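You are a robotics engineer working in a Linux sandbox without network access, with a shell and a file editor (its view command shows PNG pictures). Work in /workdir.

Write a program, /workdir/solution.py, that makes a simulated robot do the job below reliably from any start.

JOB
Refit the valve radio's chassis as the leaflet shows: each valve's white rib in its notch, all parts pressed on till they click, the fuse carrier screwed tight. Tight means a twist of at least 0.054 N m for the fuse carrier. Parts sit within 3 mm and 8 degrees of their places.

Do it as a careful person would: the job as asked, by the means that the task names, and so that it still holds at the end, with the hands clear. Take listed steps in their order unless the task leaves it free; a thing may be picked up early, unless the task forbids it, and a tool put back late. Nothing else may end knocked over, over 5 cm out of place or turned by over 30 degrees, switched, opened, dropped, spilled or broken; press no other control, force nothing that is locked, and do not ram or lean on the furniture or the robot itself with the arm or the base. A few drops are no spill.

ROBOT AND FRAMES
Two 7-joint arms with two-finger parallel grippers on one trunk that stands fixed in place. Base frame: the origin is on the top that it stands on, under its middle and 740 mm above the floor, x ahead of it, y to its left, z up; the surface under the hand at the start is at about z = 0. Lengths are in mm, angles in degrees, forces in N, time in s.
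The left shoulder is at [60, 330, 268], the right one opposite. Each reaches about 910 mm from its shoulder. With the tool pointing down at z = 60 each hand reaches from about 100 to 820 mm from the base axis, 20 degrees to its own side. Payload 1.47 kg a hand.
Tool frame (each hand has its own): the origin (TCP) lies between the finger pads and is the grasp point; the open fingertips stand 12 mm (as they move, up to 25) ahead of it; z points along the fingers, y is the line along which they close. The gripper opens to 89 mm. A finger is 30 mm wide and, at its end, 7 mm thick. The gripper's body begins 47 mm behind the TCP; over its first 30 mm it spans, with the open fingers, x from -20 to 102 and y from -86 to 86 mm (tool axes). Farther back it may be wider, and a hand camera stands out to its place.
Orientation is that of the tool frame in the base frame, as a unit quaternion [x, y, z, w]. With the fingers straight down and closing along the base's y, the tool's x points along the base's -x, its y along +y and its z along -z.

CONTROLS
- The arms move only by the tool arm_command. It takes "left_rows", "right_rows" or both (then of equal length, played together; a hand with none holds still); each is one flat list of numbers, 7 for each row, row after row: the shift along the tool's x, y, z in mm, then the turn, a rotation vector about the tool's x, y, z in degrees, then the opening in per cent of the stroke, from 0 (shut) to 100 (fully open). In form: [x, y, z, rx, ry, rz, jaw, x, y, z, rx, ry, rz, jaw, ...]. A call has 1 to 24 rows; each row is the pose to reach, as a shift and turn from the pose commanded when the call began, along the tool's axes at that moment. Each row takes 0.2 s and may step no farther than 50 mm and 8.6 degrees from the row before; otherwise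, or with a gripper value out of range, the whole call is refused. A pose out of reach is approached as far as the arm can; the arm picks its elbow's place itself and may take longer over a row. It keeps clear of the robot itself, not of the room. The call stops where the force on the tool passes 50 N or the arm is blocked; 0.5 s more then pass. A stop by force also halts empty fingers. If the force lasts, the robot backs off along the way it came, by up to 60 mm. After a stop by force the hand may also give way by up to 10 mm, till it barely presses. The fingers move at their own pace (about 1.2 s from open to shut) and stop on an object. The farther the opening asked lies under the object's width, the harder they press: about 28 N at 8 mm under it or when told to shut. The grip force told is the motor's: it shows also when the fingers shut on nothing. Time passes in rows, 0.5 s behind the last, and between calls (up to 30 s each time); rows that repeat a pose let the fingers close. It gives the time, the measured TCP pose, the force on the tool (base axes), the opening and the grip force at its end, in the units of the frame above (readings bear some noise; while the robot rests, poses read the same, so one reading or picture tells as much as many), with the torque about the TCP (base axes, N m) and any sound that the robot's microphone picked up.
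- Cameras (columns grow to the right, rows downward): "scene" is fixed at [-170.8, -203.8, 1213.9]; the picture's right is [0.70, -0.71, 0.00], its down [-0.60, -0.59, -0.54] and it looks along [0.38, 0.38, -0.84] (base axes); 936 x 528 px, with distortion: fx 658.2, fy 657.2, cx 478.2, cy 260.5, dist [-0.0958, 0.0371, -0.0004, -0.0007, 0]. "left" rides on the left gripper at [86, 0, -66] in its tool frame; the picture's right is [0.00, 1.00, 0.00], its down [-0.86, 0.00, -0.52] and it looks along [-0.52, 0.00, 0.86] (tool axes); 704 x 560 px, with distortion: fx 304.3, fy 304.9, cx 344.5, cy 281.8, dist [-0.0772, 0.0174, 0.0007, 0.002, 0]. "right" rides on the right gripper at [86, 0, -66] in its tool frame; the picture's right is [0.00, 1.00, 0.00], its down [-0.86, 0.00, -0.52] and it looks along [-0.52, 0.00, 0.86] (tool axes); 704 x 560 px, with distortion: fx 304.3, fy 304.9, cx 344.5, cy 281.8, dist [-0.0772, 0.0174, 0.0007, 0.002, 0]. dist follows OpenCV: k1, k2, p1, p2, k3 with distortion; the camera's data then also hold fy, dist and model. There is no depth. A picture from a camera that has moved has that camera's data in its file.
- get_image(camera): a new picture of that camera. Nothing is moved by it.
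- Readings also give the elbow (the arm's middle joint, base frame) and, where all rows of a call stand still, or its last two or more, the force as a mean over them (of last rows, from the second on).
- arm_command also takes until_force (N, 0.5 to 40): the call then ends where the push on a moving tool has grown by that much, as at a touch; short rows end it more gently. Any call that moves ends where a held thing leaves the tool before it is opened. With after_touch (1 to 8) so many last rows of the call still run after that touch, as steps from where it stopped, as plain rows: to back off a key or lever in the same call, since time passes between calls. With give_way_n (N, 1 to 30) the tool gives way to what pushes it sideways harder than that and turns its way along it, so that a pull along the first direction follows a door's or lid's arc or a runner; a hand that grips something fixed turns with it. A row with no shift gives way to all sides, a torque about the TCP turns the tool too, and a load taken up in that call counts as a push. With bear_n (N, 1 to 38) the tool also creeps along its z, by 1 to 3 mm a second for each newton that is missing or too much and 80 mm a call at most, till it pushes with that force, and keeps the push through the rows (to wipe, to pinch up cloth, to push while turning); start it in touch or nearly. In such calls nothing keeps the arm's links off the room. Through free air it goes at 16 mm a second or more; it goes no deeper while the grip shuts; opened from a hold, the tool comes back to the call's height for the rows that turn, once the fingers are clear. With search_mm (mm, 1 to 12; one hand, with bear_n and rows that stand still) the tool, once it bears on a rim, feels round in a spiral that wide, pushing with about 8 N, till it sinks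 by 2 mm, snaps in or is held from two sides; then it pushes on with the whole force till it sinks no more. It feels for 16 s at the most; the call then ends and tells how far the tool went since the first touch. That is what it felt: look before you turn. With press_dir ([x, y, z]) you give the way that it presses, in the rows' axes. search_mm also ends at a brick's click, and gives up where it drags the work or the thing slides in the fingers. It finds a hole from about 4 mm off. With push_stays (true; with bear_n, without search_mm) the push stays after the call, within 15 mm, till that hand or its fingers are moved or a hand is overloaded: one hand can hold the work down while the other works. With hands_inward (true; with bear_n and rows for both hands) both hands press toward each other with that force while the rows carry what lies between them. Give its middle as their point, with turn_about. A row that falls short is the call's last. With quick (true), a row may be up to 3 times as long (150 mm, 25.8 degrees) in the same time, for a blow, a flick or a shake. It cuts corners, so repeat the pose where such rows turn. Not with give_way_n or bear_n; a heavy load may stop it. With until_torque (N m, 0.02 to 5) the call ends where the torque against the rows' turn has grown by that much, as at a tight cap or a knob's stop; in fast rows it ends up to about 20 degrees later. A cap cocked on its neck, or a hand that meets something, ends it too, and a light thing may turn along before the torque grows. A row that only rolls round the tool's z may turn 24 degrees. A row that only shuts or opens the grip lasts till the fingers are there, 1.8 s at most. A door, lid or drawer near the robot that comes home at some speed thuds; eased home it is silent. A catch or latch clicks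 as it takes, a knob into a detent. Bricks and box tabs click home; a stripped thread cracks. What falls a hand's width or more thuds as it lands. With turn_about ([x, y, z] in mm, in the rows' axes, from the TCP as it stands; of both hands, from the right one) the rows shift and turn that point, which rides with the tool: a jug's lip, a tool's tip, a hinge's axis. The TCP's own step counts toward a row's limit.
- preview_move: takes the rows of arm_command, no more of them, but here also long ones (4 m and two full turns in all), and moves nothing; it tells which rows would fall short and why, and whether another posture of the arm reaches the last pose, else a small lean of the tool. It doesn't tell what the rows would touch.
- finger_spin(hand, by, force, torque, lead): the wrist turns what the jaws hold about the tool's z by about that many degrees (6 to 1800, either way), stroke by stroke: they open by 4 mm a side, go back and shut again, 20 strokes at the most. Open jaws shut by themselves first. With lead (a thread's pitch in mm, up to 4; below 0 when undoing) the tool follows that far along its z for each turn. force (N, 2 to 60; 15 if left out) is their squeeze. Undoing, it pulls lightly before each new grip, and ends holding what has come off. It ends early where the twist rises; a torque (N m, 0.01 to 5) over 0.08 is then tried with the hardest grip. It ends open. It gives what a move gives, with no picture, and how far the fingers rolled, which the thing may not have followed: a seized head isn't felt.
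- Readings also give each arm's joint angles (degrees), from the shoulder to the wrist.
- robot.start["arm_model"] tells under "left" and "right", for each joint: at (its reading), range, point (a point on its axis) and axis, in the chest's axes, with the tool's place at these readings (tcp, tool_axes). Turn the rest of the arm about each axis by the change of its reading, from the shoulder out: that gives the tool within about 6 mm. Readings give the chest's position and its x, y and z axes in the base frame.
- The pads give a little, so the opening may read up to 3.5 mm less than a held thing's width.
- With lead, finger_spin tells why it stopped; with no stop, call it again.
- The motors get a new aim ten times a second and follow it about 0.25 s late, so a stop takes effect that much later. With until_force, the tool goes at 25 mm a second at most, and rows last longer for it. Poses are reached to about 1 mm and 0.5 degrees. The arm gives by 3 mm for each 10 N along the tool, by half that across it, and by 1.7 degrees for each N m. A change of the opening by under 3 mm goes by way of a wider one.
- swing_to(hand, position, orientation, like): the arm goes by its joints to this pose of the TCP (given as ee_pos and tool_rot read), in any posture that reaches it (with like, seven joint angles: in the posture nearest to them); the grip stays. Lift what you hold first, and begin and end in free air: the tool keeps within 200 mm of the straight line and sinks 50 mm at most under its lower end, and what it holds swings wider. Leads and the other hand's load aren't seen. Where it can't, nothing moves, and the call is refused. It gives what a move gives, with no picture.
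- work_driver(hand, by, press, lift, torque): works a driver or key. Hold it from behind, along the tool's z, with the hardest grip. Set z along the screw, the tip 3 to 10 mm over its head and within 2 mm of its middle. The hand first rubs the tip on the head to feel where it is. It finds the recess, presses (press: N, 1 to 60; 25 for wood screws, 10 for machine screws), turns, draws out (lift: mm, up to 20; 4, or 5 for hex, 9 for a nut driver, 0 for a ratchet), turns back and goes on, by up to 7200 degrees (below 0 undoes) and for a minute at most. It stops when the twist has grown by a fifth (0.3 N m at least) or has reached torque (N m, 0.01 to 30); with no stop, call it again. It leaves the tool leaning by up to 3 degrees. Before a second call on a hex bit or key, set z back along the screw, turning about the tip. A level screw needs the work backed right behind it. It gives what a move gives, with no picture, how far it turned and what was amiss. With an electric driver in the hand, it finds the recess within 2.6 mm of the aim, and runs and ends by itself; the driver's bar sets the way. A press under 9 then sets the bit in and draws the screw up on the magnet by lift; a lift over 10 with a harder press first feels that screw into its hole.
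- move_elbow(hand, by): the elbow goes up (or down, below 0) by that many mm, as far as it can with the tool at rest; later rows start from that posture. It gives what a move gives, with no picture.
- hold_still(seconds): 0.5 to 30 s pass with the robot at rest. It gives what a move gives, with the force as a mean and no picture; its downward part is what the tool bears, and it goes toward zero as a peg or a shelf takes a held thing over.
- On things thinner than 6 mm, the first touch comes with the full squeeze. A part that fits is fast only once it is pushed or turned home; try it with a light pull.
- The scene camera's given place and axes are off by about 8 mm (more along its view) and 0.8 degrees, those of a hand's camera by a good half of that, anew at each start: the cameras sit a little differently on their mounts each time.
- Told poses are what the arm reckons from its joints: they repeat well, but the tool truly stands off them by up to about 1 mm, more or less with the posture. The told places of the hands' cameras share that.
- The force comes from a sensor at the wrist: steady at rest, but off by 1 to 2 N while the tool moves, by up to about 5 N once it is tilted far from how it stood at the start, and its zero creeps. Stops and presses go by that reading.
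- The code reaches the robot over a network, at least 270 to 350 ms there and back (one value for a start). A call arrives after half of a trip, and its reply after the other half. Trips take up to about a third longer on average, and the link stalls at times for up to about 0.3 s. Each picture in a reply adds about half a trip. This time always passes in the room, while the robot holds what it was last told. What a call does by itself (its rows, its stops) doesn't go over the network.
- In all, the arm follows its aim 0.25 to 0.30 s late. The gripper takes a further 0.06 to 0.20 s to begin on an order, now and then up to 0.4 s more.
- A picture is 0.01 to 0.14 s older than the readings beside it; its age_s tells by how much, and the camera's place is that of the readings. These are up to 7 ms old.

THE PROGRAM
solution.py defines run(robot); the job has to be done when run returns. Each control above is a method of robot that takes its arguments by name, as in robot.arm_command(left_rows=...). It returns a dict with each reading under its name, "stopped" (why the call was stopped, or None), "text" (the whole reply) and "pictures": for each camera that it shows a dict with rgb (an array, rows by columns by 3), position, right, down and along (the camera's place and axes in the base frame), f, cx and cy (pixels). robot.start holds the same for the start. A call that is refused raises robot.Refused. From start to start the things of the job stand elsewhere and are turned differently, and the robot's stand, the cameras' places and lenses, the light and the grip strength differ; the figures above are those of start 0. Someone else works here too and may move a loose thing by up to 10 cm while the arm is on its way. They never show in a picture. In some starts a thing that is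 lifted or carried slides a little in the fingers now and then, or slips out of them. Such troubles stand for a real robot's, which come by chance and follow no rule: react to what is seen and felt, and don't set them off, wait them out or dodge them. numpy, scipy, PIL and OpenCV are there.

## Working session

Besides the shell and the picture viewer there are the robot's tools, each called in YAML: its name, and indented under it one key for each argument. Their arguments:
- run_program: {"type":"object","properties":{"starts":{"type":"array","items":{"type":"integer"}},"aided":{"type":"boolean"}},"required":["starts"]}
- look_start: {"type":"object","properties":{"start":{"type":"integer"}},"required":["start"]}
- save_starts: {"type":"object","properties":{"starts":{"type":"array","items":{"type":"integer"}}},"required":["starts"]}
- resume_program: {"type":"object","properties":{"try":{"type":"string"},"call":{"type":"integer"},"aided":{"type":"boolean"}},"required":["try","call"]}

Start 0 reads:
time: 0.0
left_ee_pos: [68.6, 730.4, 267.2]
left_tool_rot: [0.001, 1.0, 0.0, 0.0]
left_wrist_force: [0.0, 0.0, 0.0]
left_moment: [0.0, 0.0, 0.0]
left_opening: 88.8
left_finger_force: 0.0
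left_joint angles: [-87.8, -14.6, -0.9, 125.7, -0.3, 69.0, 91.4]
left_elbow: [58.2, 307.2, 565.2]
right_ee_pos: [462.1, 25.2, 279.0]
right_tool_rot: [0.0, 1.0, 0.0, 0.0]
right_wrist_force: [0.0, 0.0, 0.0]
right_moment: [0.0, 0.0, 0.0]
right_opening: 88.8
right_finger_force: 0.1
right_joint angles: [33.2, 11.6, 9.2, 94.4, -1.9, 74.2, -137.2]
right_elbow: [147.1, -263.0, 544.9]
chest position: [0.1, 0.0, 267.9]
chest axes: [[1.0, -0.0002, 0.0], [0.0002, 1.0, 0.0], [0.0, 0.0, 1.0]]
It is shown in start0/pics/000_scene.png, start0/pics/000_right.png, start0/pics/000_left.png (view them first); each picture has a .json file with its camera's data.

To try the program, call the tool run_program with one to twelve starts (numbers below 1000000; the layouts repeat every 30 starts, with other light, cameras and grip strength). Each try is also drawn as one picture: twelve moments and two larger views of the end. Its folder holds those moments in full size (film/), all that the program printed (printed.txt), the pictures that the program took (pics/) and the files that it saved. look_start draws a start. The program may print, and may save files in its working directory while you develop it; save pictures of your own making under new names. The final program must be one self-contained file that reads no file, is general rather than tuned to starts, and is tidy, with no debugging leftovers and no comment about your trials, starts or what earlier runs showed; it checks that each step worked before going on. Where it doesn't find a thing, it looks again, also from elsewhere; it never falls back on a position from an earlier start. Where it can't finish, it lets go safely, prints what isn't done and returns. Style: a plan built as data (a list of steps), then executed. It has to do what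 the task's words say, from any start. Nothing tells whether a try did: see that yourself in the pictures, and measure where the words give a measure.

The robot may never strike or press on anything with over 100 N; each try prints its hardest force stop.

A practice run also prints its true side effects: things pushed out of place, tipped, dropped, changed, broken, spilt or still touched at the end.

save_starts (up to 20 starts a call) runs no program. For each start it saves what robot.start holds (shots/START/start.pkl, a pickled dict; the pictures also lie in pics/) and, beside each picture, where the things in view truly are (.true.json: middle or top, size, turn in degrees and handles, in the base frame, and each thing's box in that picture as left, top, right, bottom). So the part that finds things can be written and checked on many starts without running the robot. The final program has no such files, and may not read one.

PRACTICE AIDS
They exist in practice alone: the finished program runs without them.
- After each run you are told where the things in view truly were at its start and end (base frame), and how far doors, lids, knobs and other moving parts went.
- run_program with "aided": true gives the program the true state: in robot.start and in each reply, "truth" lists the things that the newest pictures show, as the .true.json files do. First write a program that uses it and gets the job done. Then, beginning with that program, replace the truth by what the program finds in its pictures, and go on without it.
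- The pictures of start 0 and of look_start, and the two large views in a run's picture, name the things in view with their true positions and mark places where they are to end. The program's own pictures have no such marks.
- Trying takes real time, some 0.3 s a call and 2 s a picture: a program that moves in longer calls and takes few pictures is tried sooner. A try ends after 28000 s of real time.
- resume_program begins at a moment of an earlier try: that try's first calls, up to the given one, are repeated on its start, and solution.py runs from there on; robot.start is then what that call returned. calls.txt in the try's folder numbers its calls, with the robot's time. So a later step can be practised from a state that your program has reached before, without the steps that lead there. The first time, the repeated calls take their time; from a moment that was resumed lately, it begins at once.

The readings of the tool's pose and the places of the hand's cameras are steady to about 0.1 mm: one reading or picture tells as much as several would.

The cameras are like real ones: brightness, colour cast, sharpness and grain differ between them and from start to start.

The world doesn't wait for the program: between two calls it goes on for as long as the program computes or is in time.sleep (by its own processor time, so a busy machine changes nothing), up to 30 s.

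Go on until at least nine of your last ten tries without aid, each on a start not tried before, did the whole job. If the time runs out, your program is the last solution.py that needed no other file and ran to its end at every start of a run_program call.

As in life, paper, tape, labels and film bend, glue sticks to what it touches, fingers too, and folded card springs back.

```bash
cd /workdir; ls -laR . | head -50; for f in start0/pics/*.json; do echo $f; cat $f; echo; done; nproc; free -g; python3 -V; pip list 2>/dev/null
```

```text
.:
total 16
drwxr-xr-x  4 agent agent 4096 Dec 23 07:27 .
drwxr-xr-x 22 root  root  4096 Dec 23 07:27 ..
drwxr-xr-x  2 agent agent 4096 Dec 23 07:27 pics
drwxr-xr-x  3 agent agent 4096 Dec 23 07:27 start0

./pics:
total 8
drwxr-xr-x 2 agent agent 4096 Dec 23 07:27 .
drwxr-xr-x 4 agent agent 4096 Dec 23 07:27 ..

./start0:
total 12
drwxr-xr-x 3 agent agent 4096 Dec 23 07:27 .
drwxr-xr-x 4 agent agent 4096 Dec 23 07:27 ..
drwxr-xr-x 2 agent agent 4096 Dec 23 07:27 pics

./start0/pics:
total 1768
drwxr-xr-x 2 agent agent   4096 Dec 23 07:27 .
drwxr-xr-x 3 agent agent   4096 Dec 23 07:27 ..
-rw-r--r-- 1 agent agent    270 Jan  1  1970 000_left.json
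-rw-r--r-- 1 agent agent 547022 Jan  1  1970 000_left.png
-rw-r--r-- 1 agent agent    268 Jan  1  1970 000_right.json
-rw-r--r-- 1 agent agent 500727 Jan  1  1970 000_right.png
-rw-r--r-- 1 agent agent    278 Jan  1  1970 000_scene.json
-rw-r--r-- 1 agent agent 735694 Jan  1  1970 000_scene.png
start0/pics/000_left.json
{"position": [-15.5, 730.8, 332.7], "right": [0.0008, 1.0, 0.0003], "down": [0.8558, -0.0009, 0.5175], "along": [0.5175, -0.0002, -0.8558], "f": 304.3, "cx": 344.5, "cy": 281.8, "fy": 304.9, "dist": [-0.0772, 0.0174, 0.0007, 0.002, 0], "model": "radial", "age_s": 0.087}
start0/pics/000_right.json
{"position": [375.6, 24.2, 344.8], "right": [0.0006, 1.0, 0.0005], "down": [0.8556, -0.0008, 0.5176], "along": [0.5176, 0.0002, -0.8556], "f": 304.3, "cx": 344.5, "cy": 281.8, "fy": 304.9, "dist": [-0.0772, 0.0174, 0.0007, 0.002, 0], "model": "radial", "age_s": 0.101}
start0/pics/000_scene.json
{"position": [-170.8, -203.8, 1213.9], "right": [0.7044, -0.7099, 0.0], "down": [-0.5968, -0.5921, -0.5415], "along": [0.3844, 0.3814, -0.8407], "f": 658.2, "cx": 478.2, "cy": 260.5, "fy": 657.2, "dist": [-0.0958, 0.0371, -0.0004, -0.0007, 0], "model": "radial", "age_s": 0.109}
2
               total        used        free      shared  buff/cache   available
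Mem:               3           0           3           0           0           3
Swap:              0           0           0
Python 3.13.15
```

View /workdir/start0/pics/000_scene.png

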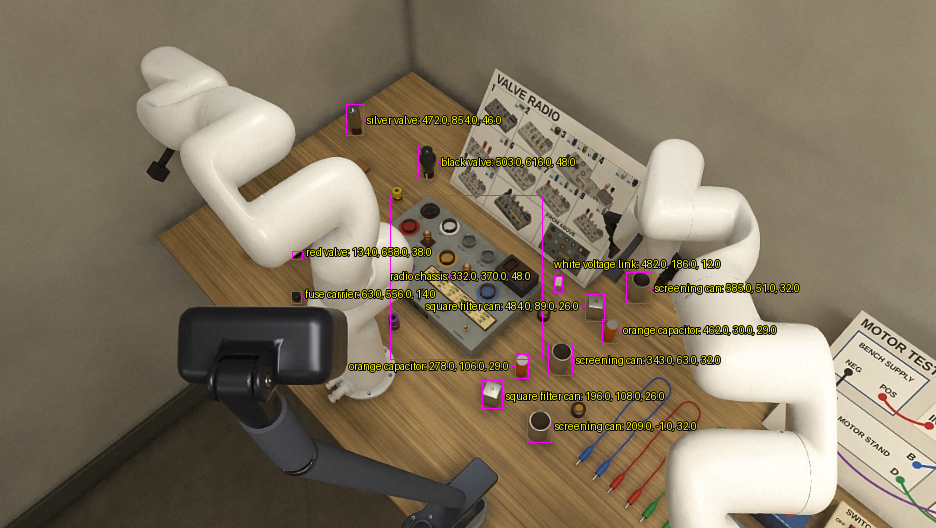

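View /workdir/start0/pics/000_right.png

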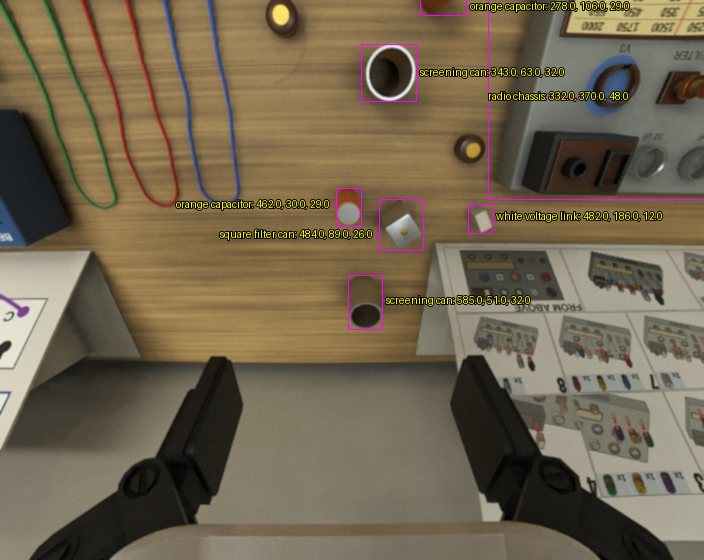

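View /workdir/start0/pics/000_left.png

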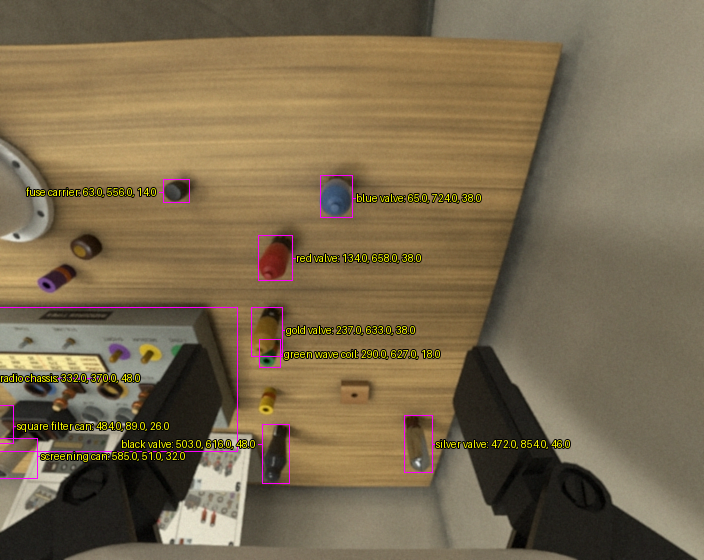

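save_starts:
  starts: [0,1,2,3,4,5,6,7,8,9,10,11,12,13,14,15,16,17,18,19]

```text
shots/0: start.pkl, pics/000_scene.true.json, pics/000_right.true.json, pics/000_left.true.json
shots/1: start.pkl, pics/000_scene.true.json, pics/000_right.true.json, pics/000_left.true.json
shots/2: start.pkl, pics/000_scene.true.json, pics/000_right.true.json, pics/000_left.true.json
shots/3: start.pkl, pics/000_scene.true.json, pics/000_right.true.json, pics/000_left.true.json
shots/4: start.pkl, pics/000_scene.true.json, pics/000_right.true.json, pics/000_left.true.json
shots/5: start.pkl, pics/000_scene.true.json, pics/000_right.true.json, pics/000_left.true.json
shots/6: start.pkl, pics/000_scene.true.json, pics/000_right.true.json, pics/000_left.true.json
shots/7: start.pkl, pics/000_scene.true.json, pics/000_right.true.json, pics/000_left.true.json
shots/8: start.pkl, pics/000_scene.true.json, pics/000_right.true.json, pics/000_left.true.json
shots/9: start.pkl, pics/000_scene.true.json, pics/000_right.true.json, pics/000_left.true.json
shots/10: start.pkl, pics/000_scene.true.json, pics/000_right.true.json, pics/000_left.true.json
shots/11: start.pkl, pics/000_scene.true.json, pics/000_right.true.json, pics/000_left.true.json
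shots/12: start.pkl, pics/000_scene.true.json, pics/000_right.true.json, pics/000_left.true.json
shots/13: start.pkl, pics/000_scene.true.json, pics/000_right.true.json, pics/000_left.true.json
shots/14: start.pkl, pics/000_scene.true.json, pics/000_right.true.json, pics/000_left.true.json
shots/15: start.pkl, pics/000_scene.true.json, pics/000_right.true.json, pics/000_left.true.json
shots/16: start.pkl, pics/000_scene.true.json, pics/000_right.true.json, pics/000_left.true.json
shots/17: start.pkl, pics/000_scene.true.json, pics/000_right.true.json, pics/000_left.true.json
shots/18: start.pkl, pics/000_scene.true.json, pics/000_right.true.json, pics/000_left.true.json
shots/19: start.pkl, pics/000_scene.true.json, pics/000_right.true.json, pics/000_left.true.json
```

look_start:
  start: 1

```text
time: 0.0
left_ee_pos: [389.6, 40.8, 312.4]
left_tool_rot: [0.0, 1.0, 0.0, 0.0]
left_wrist_force: [0.0, 0.0, 0.0]
left_moment: [0.0, 0.0, 0.0]
left_opening: 88.9
left_finger_force: 0.2
left_joint angles: [37.5, -8.0, 3.5, 111.7, 0.5, 76.3, -139.2]
left_elbow: [67.0, 320.9, 565.0]
right_ee_pos: [359.5, -292.1, 363.5]
right_tool_rot: [0.001, 1.0, 0.0, 0.0]
right_wrist_force: [0.0, 0.0, 0.0]
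right_moment: [0.0, 0.0, 0.0]
right_opening: 88.9
right_finger_force: 0.0
right_joint angles: [61.5, -44.5, -33.5, 123.6, -22.8, 95.2, -145.9]
right_elbow: [2.0, -496.8, 508.2]
chest position: [0.1, -0.1, 268.0]
chest axes: [[1.0, -0.0002, 0.0], [0.0002, 1.0, 0.0], [0.0, 0.0, 1.0]]
pictures: runs/002_start1/pics/000_scene.png, runs/002_start1/pics/000_right.png, runs/002_start1/pics/000_left.png
```

```bash
cd /workdir; ls . shots/0 shots/0/pics runs; for f in shots/0/pics/*.true.json; do echo $f; cat $f; echo; done; python3 -c "
import pickle
d=pickle.load(open('shots/0/start.pkl','rb'))
for k,v in d.items():
    if k!='pictures': print(k,':',v)
print({k:{a:(b if a!='rgb' else b.shape) for a,b in v.items()} for k,v in d['pictures'].items()})
import cv2,scipy,numpy,PIL; print(cv2.__version__,scipy.__version__,numpy.__version__,PIL.__version__)
"
```

```text
.:
pics
runs
shots
start0

runs:
002_start1

shots/0:
pics
start.pkl

shots/0/pics:
000_left.json
000_left.png
000_left.true.json
000_right.json
000_right.png
000_right.true.json
000_scene.json
000_scene.png
000_scene.true.json
shots/0/pics/000_left.true.json
{"time_s": 0.0, "things": [{"name": "radio chassis", "centre": [332.0, 370.0, 48.0], "size": [350.0, 215.0, 95.0], "yaw": -90.0, "tilt": 0, "foot_top_z": [0.0, 95.0], "box": [-14, 307, 237, 451]}, {"name": "red valve", "centre": [134.0, 658.0, 38.0], "size": [29.0, 30.0, 76.0], "yaw": 126.0, "tilt": 0, "foot_top_z": [0.0, 76.0], "box": [258, 235, 292, 280]}, {"name": "screening can", "centre": [585.0, 51.0, 32.0], "size": [39.0, 39.0, 64.0], "yaw": -170.0, "tilt": 0, "foot_top_z": [0.0, 64.0], "box": [-13, 438, 37, 478]}, {"name": "gold valve", "centre": [237.0, 633.0, 38.0], "size": [29.0, 30.0, 76.0], "yaw": 68.0, "tilt": 0, "foot_top_z": [0.0, 76.0], "box":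 [251, 307, 282, 356]}, {"name": "screening can", "centre": [343.0, 63.0, 32.0], "size": [39.0, 39.0, 64.0], "yaw": 115.0, "tilt": 0, "foot_top_z": [0.0, 64.0]}, {"name": "blue valve", "centre": [65.0, 724.0, 38.0], "size": [29.0, 30.0, 76.0], "yaw": 176.0, "tilt": 0, "foot_top_z": [0.0, 76.0], "box": [320, 175, 352, 217]}, {"name": "screening can", "centre": [209.0, -1.0, 32.0], "size": [39.0, 39.0, 64.0], "yaw": -3.0, "tilt": 0, "foot_top_z": [0.0, 64.0]}, {"name": "square filter can", "centre": [484.0, 89.0, 26.0], "size": [31.0, 31.0, 52.0], "yaw": 36.0, "tilt": 0, "foot_top_z": [0.0, 52.0], "box": [-13, 405, 13, 443]}, {"name": "square filter can", "centre": [196.0, 108.0, 26.0], "size": [31.0, 31.0, 52.0], "yaw": 114.0, "tilt": 0, "foot_top_z": [0.0, 52.0]}, {"name": "black valve", "centre": [503.0, 616.0, 48.0], "size": [41.0, 41.0, 96.0], "yaw": -62.0, "tilt": 0, "foot_top_z": [0.0, 96.0], "box": [262, 424, 289, 483]}, {"name": "silver valve", "centre": [472.0, 854.0, 46.0], "size": [33.0, 33.0, 92.0], "yaw": 46.0, "tilt": 0, "foot_top_z": [0.0, 92.0], "box": [404, 415, 432, 472]}, {"name": "orange capacitor", "centre": [462.0, 30.0, 29.0], "size": [25.0, 25.0, 58.0], "yaw": -27.0, "tilt": 0, "foot_top_z": [0.0, 58.0]}, {"name": "orange capacitor", "centre": [278.0, 106.0, 29.0], "size": [25.0, 25.0, 58.0], "yaw": 20.0, "tilt": 0, "foot_top_z": [0.0, 58.0]}, {"name": "fuse carrier", "centre": [63.0, 556.0, 14.0], "size": [19.0, 19.0, 28.0], "yaw": 177.0, "tilt": 0, "foot_top_z": [0.0, 28.0], "box": [163, 179, 189, 202]}, {"name": "white voltage link", "centre": [482.0, 186.0, 12.0], "size": [14.0, 24.0, 24.0], "yaw": -59.0, "tilt": 0, "foot_top_z": [0.0, 24.0]}, {"name": "green wave coil", "centre": [290.0, 627.0, 18.0], "size": [21.0, 21.0, 36.0], "yaw": -11.0,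 "tilt": 0, "foot_top_z": [0.0, 36.0], "box": [259, 339, 280, 367]}]}
shots/0/pics/000_right.true.json
{"time_s": 0.0, "things": [{"name": "radio chassis", "centre": [332.0, 370.0, 48.0], "size": [350.0, 215.0, 95.0], "yaw": -90.0, "tilt": 0, "foot_top_z": [0.0, 95.0], "box": [488, -11, 709, 199]}, {"name": "red valve", "centre": [134.0, 658.0, 38.0], "size": [29.0, 30.0, 76.0], "yaw": 126.0, "tilt": 0, "foot_top_z": [0.0, 76.0]}, {"name": "screening can", "centre": [585.0, 51.0, 32.0], "size": [39.0, 39.0, 64.0], "yaw": -170.0, "tilt": 0, "foot_top_z": [0.0, 64.0], "box": [348, 275, 382, 329]}, {"name": "gold valve", "centre": [237.0, 633.0, 38.0], "size": [29.0, 30.0, 76.0], "yaw": 68.0, "tilt": 0, "foot_top_z": [0.0, 76.0]}, {"name": "screening can", "centre": [343.0, 63.0, 32.0], "size": [39.0, 39.0, 64.0], "yaw": 115.0, "tilt": 0, "foot_top_z": [0.0, 64.0], "box": [361, 44, 416, 101]}, {"name": "blue valve", "centre": [65.0, 724.0, 38.0], "size": [29.0, 30.0, 76.0], "yaw": 176.0, "tilt": 0, "foot_top_z": [0.0, 76.0]}, {"name": "screening can", "centre": [209.0, -1.0, 32.0], "size": [39.0, 39.0, 64.0], "yaw": -3.0, "tilt": 0, "foot_top_z": [0.0, 64.0]}, {"name": "square filter can", "centre": [484.0, 89.0, 26.0], "size": [31.0, 31.0, 52.0], "yaw": 36.0, "tilt": 0, "foot_top_z": [0.0, 52.0], "box": [379, 199, 423, 250]}, {"name": "square filter can", "centre": [196.0, 108.0, 26.0], "size": [31.0, 31.0, 52.0], "yaw": 114.0, "tilt": 0, "foot_top_z": [0.0, 52.0]}, {"name": "black valve", "centre": [503.0, 616.0, 48.0], "size": [41.0, 41.0, 96.0], "yaw": -62.0, "tilt": 0, "foot_top_z": [0.0, 96.0]}, {"name": "silver valve", "centre": [472.0, 854.0, 46.0], "size": [33.0, 33.0, 92.0], "yaw": 46.0, "tilt": 0, "foot_top_z": [0.0, 92.0]}, {"name": "orange capacitor", "centre":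 [462.0, 30.0, 29.0], "size": [25.0, 25.0, 58.0], "yaw": -27.0, "tilt": 0, "foot_top_z": [0.0, 58.0], "box": [336, 188, 361, 226]}, {"name": "orange capacitor", "centre": [278.0, 106.0, 29.0], "size": [25.0, 25.0, 58.0], "yaw": 20.0, "tilt": 0, "foot_top_z": [0.0, 58.0], "box": [420, -13, 466, 15]}, {"name": "fuse carrier", "centre": [63.0, 556.0, 14.0], "size": [19.0, 19.0, 28.0], "yaw": 177.0, "tilt": 0, "foot_top_z": [0.0, 28.0]}, {"name": "white voltage link", "centre": [482.0, 186.0, 12.0], "size": [14.0, 24.0, 24.0], "yaw": -59.0, "tilt": 0, "foot_top_z": [0.0, 24.0], "box": [468, 204, 492, 233]}, {"name": "green wave coil", "centre": [290.0, 627.0, 18.0], "size": [21.0, 21.0, 36.0], "yaw": -11.0, "tilt": 0, "foot_top_z": [0.0, 36.0]}]}
shots/0/pics/000_scene.true.json
{"time_s": 0.0, "things": [{"name": "radio chassis", "centre": [332.0, 370.0, 48.0], "size": [350.0, 215.0, 95.0], "yaw": -90.0, "tilt": 0, "foot_top_z": [0.0, 95.0], "box": [390, 195, 542, 359]}, {"name": "red valve", "centre": [134.0, 658.0, 38.0], "size": [29.0, 30.0, 76.0], "yaw": 126.0, "tilt": 0, "foot_top_z": [0.0, 76.0], "box": [292, 251, 302, 259]}, {"name": "screening can", "centre": [585.0, 51.0, 32.0], "size": [39.0, 39.0, 64.0], "yaw": -170.0, "tilt": 0, "foot_top_z": [0.0, 64.0], "box": [626, 272, 651, 303]}, {"name": "gold valve", "centre": [237.0, 633.0, 38.0], "size": [29.0, 30.0, 76.0], "yaw": 68.0, "tilt": 0, "foot_top_z": [0.0, 76.0]}, {"name": "screening can", "centre": [343.0, 63.0, 32.0], "size": [39.0, 39.0, 64.0], "yaw": 115.0, "tilt": 0, "foot_top_z": [0.0, 64.0], "box": [548, 343, 572, 375]}, {"name": "blue valve", "centre": [65.0, 724.0, 38.0], "size": [29.0, 30.0, 76.0], "yaw": 176.0, "tilt": 0, "foot_top_z": [0.0, 76.0]}, {"name": "screening can", "centre": [209.0, -1.0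, 32.0], "size": [39.0, 39.0, 64.0], "yaw": -3.0, "tilt": 0, "foot_top_z": [0.0, 64.0], "box": [527, 411, 551, 442]}, {"name": "square filter can", "centre": [484.0, 89.0, 26.0], "size": [31.0, 31.0, 52.0], "yaw": 36.0, "tilt": 0, "foot_top_z": [0.0, 52.0], "box": [585, 294, 604, 321]}, {"name": "square filter can", "centre": [196.0, 108.0, 26.0], "size": [31.0, 31.0, 52.0], "yaw": 114.0, "tilt": 0, "foot_top_z": [0.0, 52.0], "box": [482, 380, 502, 408]}, {"name": "black valve", "centre": [503.0, 616.0, 48.0], "size": [41.0, 41.0, 96.0], "yaw": -62.0, "tilt": 0, "foot_top_z": [0.0, 96.0], "box": [418, 145, 437, 179]}, {"name": "silver valve", "centre": [472.0, 854.0, 46.0], "size": [33.0, 33.0, 92.0], "yaw": 46.0, "tilt": 0, "foot_top_z": [0.0, 92.0], "box": [346, 104, 363, 135]}, {"name": "orange capacitor", "centre": [462.0, 30.0, 29.0], "size": [25.0, 25.0, 58.0], "yaw": -27.0, "tilt": 0, "foot_top_z": [0.0, 58.0], "box": [602, 319, 619, 343]}, {"name": "orange capacitor", "centre": [278.0, 106.0, 29.0], "size": [25.0, 25.0, 58.0], "yaw": 20.0, "tilt": 0, "foot_top_z": [0.0, 58.0], "box": [515, 354, 528, 378]}, {"name": "fuse carrier", "centre": [63.0, 556.0, 14.0], "size": [19.0, 19.0, 28.0], "yaw": 177.0, "tilt": 0, "foot_top_z": [0.0, 28.0], "box": [291, 291, 301, 303]}, {"name": "white voltage link", "centre": [482.0, 186.0, 12.0], "size": [14.0, 24.0, 24.0], "yaw": -59.0, "tilt": 0, "foot_top_z": [0.0, 24.0], "box": [554, 276, 562, 292]}, {"name": "green wave coil", "centre": [290.0, 627.0, 18.0], "size": [21.0, 21.0, 36.0], "yaw": -11.0, "tilt": 0, "foot_top_z": [0.0, 36.0]}]}
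stopped : None
text : time: 0.0
left_ee_pos: [68.6, 730.4, 267.2]
left_tool_rot: [0.001, 1.0, 0.0, 0.0]
left_wrist_force: [0.0, 0.0, 0.0]
left_moment: [0.0, 0.0, 0.0]
left_opening: 88.8
left_finger_force: 0.0
left_joint angles: [-87.8, -14.6, -0.9, 125.7, -0.3, 69.0, 91.4]
left_elbow: [58.2, 307.2, 565.2]
right_ee_pos: [462.1, 25.2, 279.0]
right_tool_rot: [0.0, 1.0, 0.0, 0.0]
right_wrist_force: [0.0, 0.0, 0.0]
right_moment: [0.0, 0.0, 0.0]
right_opening: 88.8
right_finger_force: 0.1
right_joint angles: [33.2, 11.6, 9.2, 94.4, -1.9, 74.2, -137.2]
right_elbow: [147.1, -263.0, 544.9]
chest position: [0.1, 0.0, 267.9]
chest axes: [[1.0, -0.0002, 0.0], [0.0002, 1.0, 0.0], [0.0, 0.0, 1.0]]
time : 0.0
left_ee_pos : [68.6, 730.4, 267.2]
left_tool_rot : [0.001, 1.0, 0.0, 0.0]
left_wrist_force : [0.0, 0.0, 0.0]
left_moment : [0.0, 0.0, 0.0]
left_opening : 88.8
left_finger_force : 0.0
left_joint angles : [-87.8, -14.6, -0.9, 125.7, -0.3, 69.0, 91.4]
left_elbow : [58.2, 307.2, 565.2]
right_ee_pos : [462.1, 25.2, 279.0]
right_tool_rot : [0.0, 1.0, 0.0, 0.0]
right_wrist_force : [0.0, 0.0, 0.0]
right_moment : [0.0, 0.0, 0.0]
right_opening : 88.8
right_finger_force : 0.1
right_joint angles : [33.2, 11.6, 9.2, 94.4, -1.9, 74.2, -137.2]
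right_elbow : [147.1, -263.0, 544.9]
chest position : [0.1, 0.0, 267.9]
chest axes : [[1.0, -0.0002, 0.0], [0.0002, 1.0, 0.0], [0.0, 0.0, 1.0]]
arm_model : {'left': {'at': [-87.76, -14.59, -0.92, 125.65, -0.27, 68.95, 91.39], 'range': [[-175.0, 175.0], [-116.0, 118.0], [-175.0, 175.0], [-3.0, 181.0], [-175.0, 175.0], [-95.0, 178.0], [-175.0, 175.0]], 'point': [[60.0, 330.0, 0.0], [60.0, 330.0, 0.0], [57.1, 256.2, 283.6], [58.3, 307.0, 296.8], [66.6, 654.4, 246.0], [66.6, 654.4, 246.0], [68.5, 730.4, 149.0]], 'axis': [[0.0, 0.0, -1.0], [-0.9992, 0.039, 0.0], [0.0098, 0.2517, -0.9678], [-0.9997, 0.0235, -0.0041], [-0.0233, -0.9329, 0.3594], [-0.9997, 0.0251, 0.0003], [0.0003, 0.0002, 1.0]], 'slides': [False, False, False, False, False, False, False], 'tcp': [68.5, 730.3, -0.8], 'tool_axes': [[-1.0, 0.0008, 0.0003], [0.0008, 1.0, -0.0002], [-0.0003, -0.0002, -1.0]]}, 'right': {'at': [33.2, 11.62, 9.24, 94.36, -1.93, 74.17, -137.18], 'range': [[-175.0, 175.0], [-116.0, 118.0], [-175.0, 175.0], [-3.0, 181.0], [-175.0, 175.0], [-95.0, 178.0], [-175.0, 175.0]], 'point': [[60.0, -330.0, 0.0], [60.0, -330.0, 0.0], [109.4, -297.7, 287.0], [147.2, -262.8, 276.6], [406.3, -26.6, 257.8], [406.3, -26.6, 257.8], [462.1, 25.0, 160.8]], 'axis': [[0.0, 0.0, 1.0], [-0.5476, 0.8367, 0.0], [0.1685, 0.1103, 0.9795], [-0.6721, 0.7398, 0.0323], [0.7062, 0.6535, -0.2726], [-0.6792, 0.7339, 0.0], [0.0001, 0.0001, -1.0]], 'slides': [False, False, False, False, False, False, False], 'tcp': [462.2, 25.1, 11.0], 'tool_axes': [[-1.0, 0.0006, -0.0001], [0.0006, 1.0, 0.0001], [0.0001, 0.0001, -1.0]]}}
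{'scene': {'position': array([-170.8, -203.8, 1213.9]), 'right': array([ 0.7044, -0.7099,  0.    ]), 'down': array([-0.5968, -0.5921, -0.5415]), 'along': array([ 0.3844,  0.3814, -0.8407]), 'f': 658.2, 'cx': 478.2, 'cy': 260.5, 'fy': 657.2, 'dist': array([-0.0958,  0.0371, -0.0004, -0.0007,  0.    ]), 'model': 'radial', 'age_s': 0.109, 'rgb': (528, 936, 3)}, 'right': {'position': array([375.6,  24.2, 344.8]), 'right': array([6.e-04, 1.e+00, 5.e-04]), 'down': array([ 8.556e-01, -8.000e-04,  5.176e-01]), 'along': array([ 5.176e-01,  2.000e-04, -8.556e-01]), 'f': 304.3, 'cx': 344.5, 'cy': 281.8, 'fy': 304.9, 'dist': array([-0.0772,  0.0174,  0.0007,  0.002 ,  0.    ]), 'model': 'radial', 'age_s': 0.101, 'rgb': (560, 704, 3)}, 'left': {'position': array([-15.5, 730.8, 332.7]), 'right': array([8.e-04, 1.e+00, 3.e-04]), 'down': array([ 0.8558, -0.0009,  0.5175]), 'along': array([ 5.175e-01, -2.000e-04, -8.558e-01]), 'f': 304.3, 'cx': 344.5, 'cy': 281.8, 'fy': 304.9, 'dist': array([-0.0772,  0.0174,  0.0007,  0.002 ,  0.    ]), 'model': 'radial', 'age_s': 0.087, 'rgb': (560, 704, 3)}}
4.12.0 1.16.1 2.3.5 12.3.0
```

View /workdir/runs/002_start1/pics/000_scene.png

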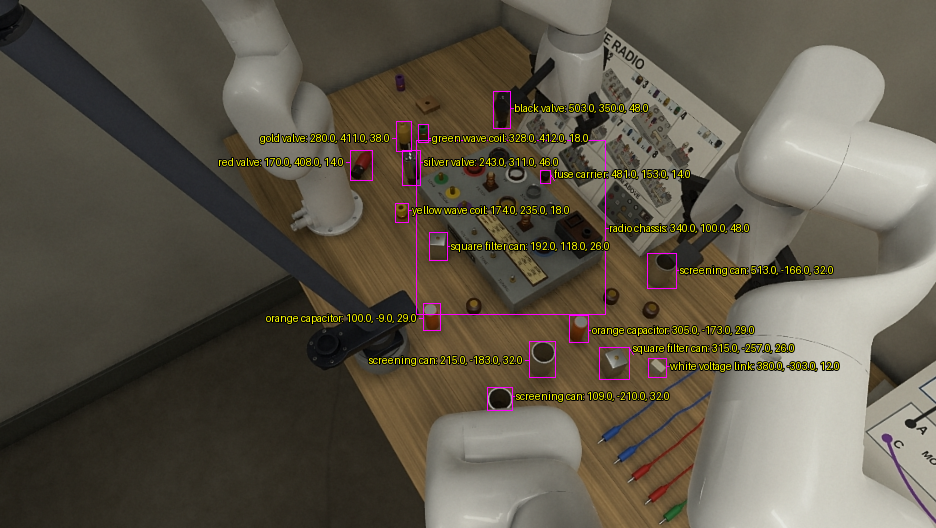

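save_starts:
  starts: [20,21,22,23,24,25,26,27,28,29]

```text
shots/20: start.pkl, pics/000_scene.true.json, pics/000_right.true.json, pics/000_left.true.json
shots/21: start.pkl, pics/000_scene.true.json, pics/000_right.true.json, pics/000_left.true.json
shots/22: start.pkl, pics/000_scene.true.json, pics/000_right.true.json, pics/000_left.true.json
shots/23: start.pkl, pics/000_scene.true.json, pics/000_right.true.json, pics/000_left.true.json
shots/24: start.pkl, pics/000_scene.true.json, pics/000_right.true.json, pics/000_left.true.json
shots/25: start.pkl, pics/000_scene.true.json, pics/000_right.true.json, pics/000_left.true.json
shots/26: start.pkl, pics/000_scene.true.json, pics/000_right.true.json, pics/000_left.true.json
shots/27: start.pkl, pics/000_scene.true.json, pics/000_right.true.json, pics/000_left.true.json
shots/28: start.pkl, pics/000_scene.true.json, pics/000_right.true.json, pics/000_left.true.json
shots/29: start.pkl, pics/000_scene.true.json, pics/000_right.true.json, pics/000_left.true.json
```

```bash
cd /workdir; cat > /tmp/a.py <<'E'
import json,pickle,glob
for s in range(20):
    d=pickle.load(open(f'shots/{s}/start.pkl','rb'))
    t=json.load(open(f'shots/{s}/pics/000_scene.true.json'))['things']
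    print(s,'L',d['left_ee_pos'],'R',d['right_ee_pos'],'sh',d['arm_model']['left']['point'][0],d['chest position'], len(t))
    for x in t:
        if x['name']=='radio chassis' or x['tilt']!=0: print('    ',x)
E
python3 /tmp/a.py
```

```text
0 L [68.6, 730.4, 267.2] R [462.1, 25.2, 279.0] sh [60.0, 330.0, 0.0] [0.1, 0.0, 267.9] 16
     {'name': 'radio chassis', 'centre': [332.0, 370.0, 48.0], 'size': [350.0, 215.0, 95.0], 'yaw': -90.0, 'tilt': 0, 'foot_top_z': [0.0, 95.0], 'box': [390, 195, 542, 359]}
1 L [389.6, 40.8, 312.4] R [359.5, -292.1, 363.5] sh [60.0, 330.0, 0.0] [0.1, -0.1, 268.0] 16
     {'name': 'radio chassis', 'centre': [340.0, 100.0, 48.0], 'size': [350.0, 215.0, 95.0], 'yaw': -90.0, 'tilt': 0, 'foot_top_z': [0.0, 95.0], 'box': [416, 140, 605, 314]}
     {'name': 'red valve', 'centre': [170.0, 408.0, 14.0], 'size': [29.0, 30.0, 76.0], 'yaw': 129.0, 'tilt': 90, 'foot_top_z': [-7.0, 35.0], 'box': [350, 150, 372, 180]}
2 L [392.9, 244.0, 352.7] R [385.8, -66.7, 353.1] sh [60.0, 330.0, 0.0] [0.0, 0.1, 268.0] 16
     {'name': 'radio chassis', 'centre': [340.0, 150.0, 48.0], 'size': [350.0, 215.0, 95.0], 'yaw': -90.0, 'tilt': 0, 'foot_top_z': [0.0, 95.0], 'box': [398, 194, 613, 346]}
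3 L [317.8, 34.9, 368.0] R [555.0, -356.7, 272.2] sh [60.0, 330.0, 0.0] [-0.2, 0.1, 268.0] 16
     {'name': 'radio chassis', 'centre': [209.0, 23.0, 48.0], 'size': [350.0, 215.0, 95.0], 'yaw': -89.0, 'tilt': 0, 'foot_top_z': [0.0, 95.0], 'box': [286, 213, 534, 428]}
4 L [369.7, 278.7, 303.9] R [379.0, -98.3, 296.2] sh [60.0, 330.0, 0.0] [0.0, 0.1, 267.9] 16
     {'name': 'radio chassis', 'centre': [305.0, 175.0, 48.0], 'size': [350.0, 215.0, 95.0], 'yaw': -88.0, 'tilt': 0, 'foot_top_z': [0.0, 95.0], 'box': [314, 173, 565, 390]}
5 L [421.8, 190.7, 307.3] R [429.9, -172.0, 297.4] sh [60.0, 330.0, 0.0] [-0.0, 0.0, 268.1] 16
     {'name': 'radio chassis', 'centre': [264.0, 145.0, 48.0], 'size': [350.0, 215.0, 95.0], 'yaw': -91.0, 'tilt': 0, 'foot_top_z': [0.0, 95.0], 'box': [326, 200, 535, 375]}
6 L [389.3, 43.0, 320.5] R [335.7, -201.6, 351.4] sh [60.0, 330.0, 0.0] [-0.1, 0.1, 268.1] 16
     {'name': 'radio chassis', 'centre': [340.0, 50.0, 48.0], 'size': [350.0, 215.0, 95.0], 'yaw': -90.0, 'tilt': 0, 'foot_top_z': [0.0, 95.0], 'box': [378, 146, 576, 307]}
7 L [426.3, 180.3, 263.7] R [432.6, -164.9, 290.8] sh [60.0, 330.0, 0.0] [0.1, 0.1, 268.1] 16
     {'name': 'radio chassis', 'centre': [290.0, 100.0, 48.0], 'size': [350.0, 215.0, 95.0], 'yaw': -90.0, 'tilt': 0, 'foot_top_z': [0.0, 95.0], 'box': [428, 189, 618, 363]}
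8 L [377.0, 108.8, 347.2] R [412.7, -209.7, 284.9] sh [60.0, 330.0, 0.0] [-0.1, 0.1, 268.0] 16
     {'name': 'radio chassis', 'centre': [340.0, 100.0, 48.0], 'size': [350.0, 215.0, 95.0], 'yaw': -90.0, 'tilt': 0, 'foot_top_z': [0.0, 95.0], 'box': [405, 162, 604, 303]}
9 L [371.5, 125.1, 348.6] R [416.9, -300.0, 279.8] sh [60.0, 330.0, 0.0] [0.0, 0.1, 267.9] 16
     {'name': 'radio chassis', 'centre': [266.0, 69.0, 48.0], 'size': [350.0, 215.0, 95.0], 'yaw': 6.0, 'tilt': 0, 'foot_top_z': [0.0, 95.0], 'box': [416, 188, 529, 354]}
10 L [66.1, 623.5, 301.2] R [389.7, 34.8, 354.0] sh [60.0, 330.0, 0.0] [0.0, -0.1, 267.9] 16
     {'name': 'radio chassis', 'centre': [301.0, 253.0, 48.0], 'size': [350.0, 215.0, 95.0], 'yaw': 81.0, 'tilt': 0, 'foot_top_z': [0.0, 95.0], 'box': [421, 183, 575, 312]}
11 L [389.0, 43.4, 278.3] R [348.9, -303.8, 337.5] sh [60.0, 330.0, 0.0] [0.1, 0.1, 268.2] 16
     {'name': 'radio chassis', 'centre': [291.0, 45.0, 48.0], 'size': [350.0, 215.0, 95.0], 'yaw': 1.0, 'tilt': 0, 'foot_top_z': [0.0, 95.0], 'box': [412, 249, 555, 306]}
12 L [200.3, 705.4, 313.6] R [463.3, 4.0, 265.7] sh [60.0, 330.0, 0.0] [0.1, -0.0, 268.0] 16
     {'name': 'radio chassis', 'centre': [330.0, 270.0, 48.0], 'size': [350.0, 215.0, 95.0], 'yaw': -90.0, 'tilt': 0, 'foot_top_z': [0.0, 95.0], 'box': [408, 153, 606, 313]}
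13 L [462.7, -9.7, 281.7] R [448.1, -419.7, 335.4] sh [60.0, 330.0, 0.0] [-0.1, -0.2, 268.0] 16
     {'name': 'radio chassis', 'centre': [290.0, 100.0, 48.0], 'size': [350.0, 215.0, 95.0], 'yaw': -90.0, 'tilt': 0, 'foot_top_z': [0.0, 95.0], 'box': [417, 170, 572, 269]}
14 L [68.8, 730.5, 347.5] R [461.5, 24.8, 267.3] sh [60.0, 330.0, 0.0] [0.0, -0.0, 268.0] 16
     {'name': 'radio chassis', 'centre': [368.0, 459.0, 48.0], 'size': [350.0, 215.0, 95.0], 'yaw': 91.0, 'tilt': 0, 'foot_top_z': [0.0, 95.0], 'box': [304, 144, 471, 317]}
15 L [383.9, 77.7, 304.7] R [418.6, -332.4, 260.3] sh [60.0, 330.0, 0.0] [0.0, -0.0, 268.0] 16
     {'name': 'radio chassis', 'centre': [358.0, 19.0, 48.0], 'size': [350.0, 215.0, 95.0], 'yaw': 89.0, 'tilt': 0, 'foot_top_z': [0.0, 95.0], 'box': [407, 197, 581, 307]}
16 L [385.9, 67.0, 360.4] R [405.0, -223.8, 284.8] sh [60.0, 330.0, 0.0] [-0.1, -0.0, 268.0] 16
     {'name': 'radio chassis', 'centre': [213.0, 41.0, 48.0], 'size': [350.0, 215.0, 95.0], 'yaw': -96.0, 'tilt': 0, 'foot_top_z': [0.0, 95.0], 'box': [379, 185, 586, 380]}
17 L [367.9, 133.8, 348.6] R [421.2, -191.4, 288.8] sh [60.0, 330.0, 0.0] [-0.1, 0.0, 268.0] 16
     {'name': 'radio chassis', 'centre': [259.0, 40.0, 48.0], 'size': [350.0, 215.0, 95.0], 'yaw': 178.0, 'tilt': 0, 'foot_top_z': [0.0, 95.0], 'box': [377, 231, 563, 405]}
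18 L [388.2, 509.8, 351.3] R [390.1, 34.8, 325.0] sh [60.0, 330.0, 0.0] [0.2, -0.2, 268.1] 16
     {'name': 'radio chassis', 'centre': [280.0, 298.0, 48.0], 'size': [350.0, 215.0, 95.0], 'yaw': -92.0, 'tilt': 0, 'foot_top_z': [0.0, 95.0], 'box': [384, 151, 555, 270]}
19 L [68.5, 730.3, 358.3] R [389.3, 38.2, 308.0] sh [60.0, 330.0, 0.0] [0.1, 0.0, 268.1] 16
     {'name': 'radio chassis', 'centre': [387.0, 309.0, 48.0], 'size': [350.0, 215.0, 95.0], 'yaw': 89.0, 'tilt': 0, 'foot_top_z': [0.0, 95.0], 'box': [440, 155, 585, 293]}
```

```bash
cd /workdir; cat > /tmp/a.py <<'E'
import json,pickle,glob,cv2,numpy as np
from collections import Counter
C=Counter()
for s in range(30):
    d=pickle.load(open(f'shots/{s}/start.pkl','rb'))
    t=json.load(open(f'shots/{s}/pics/000_scene.true.json'))['things']
    print(s,'L',d['left_ee_pos'],'R',d['right_ee_pos'],[(x['name'],x['centre'],x['yaw']) for x in t if x['name']=='radio chassis' or x['tilt']!=0])
    for x in t: C[(x['name'],tuple(x['size']))]+=1
for k in C: print(k,C[k])
for g in range(5):
    ims=[]
    for s in range(g*6,g*6+6):
        d=pickle.load(open(f'shots/{s}/start.pkl','rb'))
        im=d['pictures']['scene']['rgb'][:,:,::-1].copy()
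        cv2.putText(im,str(s),(10,40),0,1.3,(0,255,255),3)
        ims.append(im)
    cv2.imwrite(f'pics/sheet{g}.png',np.vstack([np.hstack(ims[i:i+2]) for i in (0,2,4)]))
E
python3 /tmp/a.py
```

```text
0 L [68.6, 730.4, 267.2] R [462.1, 25.2, 279.0] [('radio chassis', [332.0, 370.0, 48.0], -90.0)]
1 L [389.6, 40.8, 312.4] R [359.5, -292.1, 363.5] [('radio chassis', [340.0, 100.0, 48.0], -90.0), ('red valve', [170.0, 408.0, 14.0], 129.0)]
2 L [392.9, 244.0, 352.7] R [385.8, -66.7, 353.1] [('radio chassis', [340.0, 150.0, 48.0], -90.0)]
3 L [317.8, 34.9, 368.0] R [555.0, -356.7, 272.2] [('radio chassis', [209.0, 23.0, 48.0], -89.0)]
4 L [369.7, 278.7, 303.9] R [379.0, -98.3, 296.2] [('radio chassis', [305.0, 175.0, 48.0], -88.0)]
5 L [421.8, 190.7, 307.3] R [429.9, -172.0, 297.4] [('radio chassis', [264.0, 145.0, 48.0], -91.0)]
6 L [389.3, 43.0, 320.5] R [335.7, -201.6, 351.4] [('radio chassis', [340.0, 50.0, 48.0], -90.0)]
7 L [426.3, 180.3, 263.7] R [432.6, -164.9, 290.8] [('radio chassis', [290.0, 100.0, 48.0], -90.0)]
8 L [377.0, 108.8, 347.2] R [412.7, -209.7, 284.9] [('radio chassis', [340.0, 100.0, 48.0], -90.0)]
9 L [371.5, 125.1, 348.6] R [416.9, -300.0, 279.8] [('radio chassis', [266.0, 69.0, 48.0], 6.0)]
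10 L [66.1, 623.5, 301.2] R [389.7, 34.8, 354.0] [('radio chassis', [301.0, 253.0, 48.0], 81.0)]
11 L [389.0, 43.4, 278.3] R [348.9, -303.8, 337.5] [('radio chassis', [291.0, 45.0, 48.0], 1.0)]
12 L [200.3, 705.4, 313.6] R [463.3, 4.0, 265.7] [('radio chassis', [330.0, 270.0, 48.0], -90.0)]
13 L [462.7, -9.7, 281.7] R [448.1, -419.7, 335.4] [('radio chassis', [290.0, 100.0, 48.0], -90.0)]
14 L [68.8, 730.5, 347.5] R [461.5, 24.8, 267.3] [('radio chassis', [368.0, 459.0, 48.0], 91.0)]
15 L [383.9, 77.7, 304.7] R [418.6, -332.4, 260.3] [('radio chassis', [358.0, 19.0, 48.0], 89.0)]
16 L [385.9, 67.0, 360.4] R [405.0, -223.8, 284.8] [('radio chassis', [213.0, 41.0, 48.0], -96.0)]
17 L [367.9, 133.8, 348.6] R [421.2, -191.4, 288.8] [('radio chassis', [259.0, 40.0, 48.0], 178.0)]
18 L [388.2, 509.8, 351.3] R [390.1, 34.8, 325.0] [('radio chassis', [280.0, 298.0, 48.0], -92.0)]
19 L [68.5, 730.3, 358.3] R [389.3, 38.2, 308.0] [('radio chassis', [387.0, 309.0, 48.0], 89.0)]
20 L [462.7, 7.9, 308.7] R [334.8, -319.7, 359.4] [('radio chassis', [340.0, -50.0, 48.0], -90.0)]
21 L [442.2, 135.4, 258.7] R [407.3, -219.3, 322.7] [('radio chassis', [353.0, 149.0, 48.0], -95.0)]
22 L [461.9, 29.2, 351.0] R [410.9, -453.9, 342.1] [('radio chassis', [340.0, -50.0, 48.0], -90.0)]
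23 L [401.7, 351.9, 266.4] R [317.6, -40.6, 366.1] [('radio chassis', [340.0, 250.0, 48.0], -90.0)]
24 L [430.4, 170.7, 278.9] R [352.9, -169.6, 323.7] [('radio chassis', [340.0, 55.0, 48.0], -91.0)]
25 L [374.6, 487.0, 298.8] R [463.2, 5.1, 331.1] [('radio chassis', [340.0, 250.0, 48.0], -90.0)]
26 L [67.7, 730.6, 315.1] R [388.7, 53.1, 320.3] [('radio chassis', [363.0, 461.0, 48.0], -89.0)]
27 L [386.1, 64.8, 289.5] R [431.5, -369.8, 292.5] [('radio chassis', [340.0, 50.0, 48.0], -90.0)]
28 L [456.7, -73.2, 236.5] R [420.8, -483.2, 282.8] [('radio chassis', [347.0, -52.0, 48.0], -89.0)]
29 L [319.5, 26.0, 367.1] R [346.3, -306.9, 348.7] [('radio chassis', [353.0, 5.0, 48.0], -93.0)]
('radio chassis', (350.0, 215.0, 95.0)) 30
('red valve', (29.0, 30.0, 76.0)) 29
('screening can', (39.0, 39.0, 64.0)) 87
('gold valve', (29.0, 30.0, 76.0)) 29
('blue valve', (29.0, 30.0, 76.0)) 28
('square filter can', (31.0, 31.0, 52.0)) 60
('black valve', (41.0, 41.0, 96.0)) 30
('silver valve', (33.0, 33.0, 92.0)) 28
('orange capacitor', (25.0, 25.0, 58.0)) 59
('fuse carrier', (19.0, 19.0, 28.0)) 28
('white voltage link', (14.0, 24.0, 24.0)) 30
('green wave coil', (21.0, 21.0, 36.0)) 29
('yellow wave coil', (21.0, 21.0, 36.0)) 9
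('purple wave coil', (21.0, 21.0, 36.0)) 4
```

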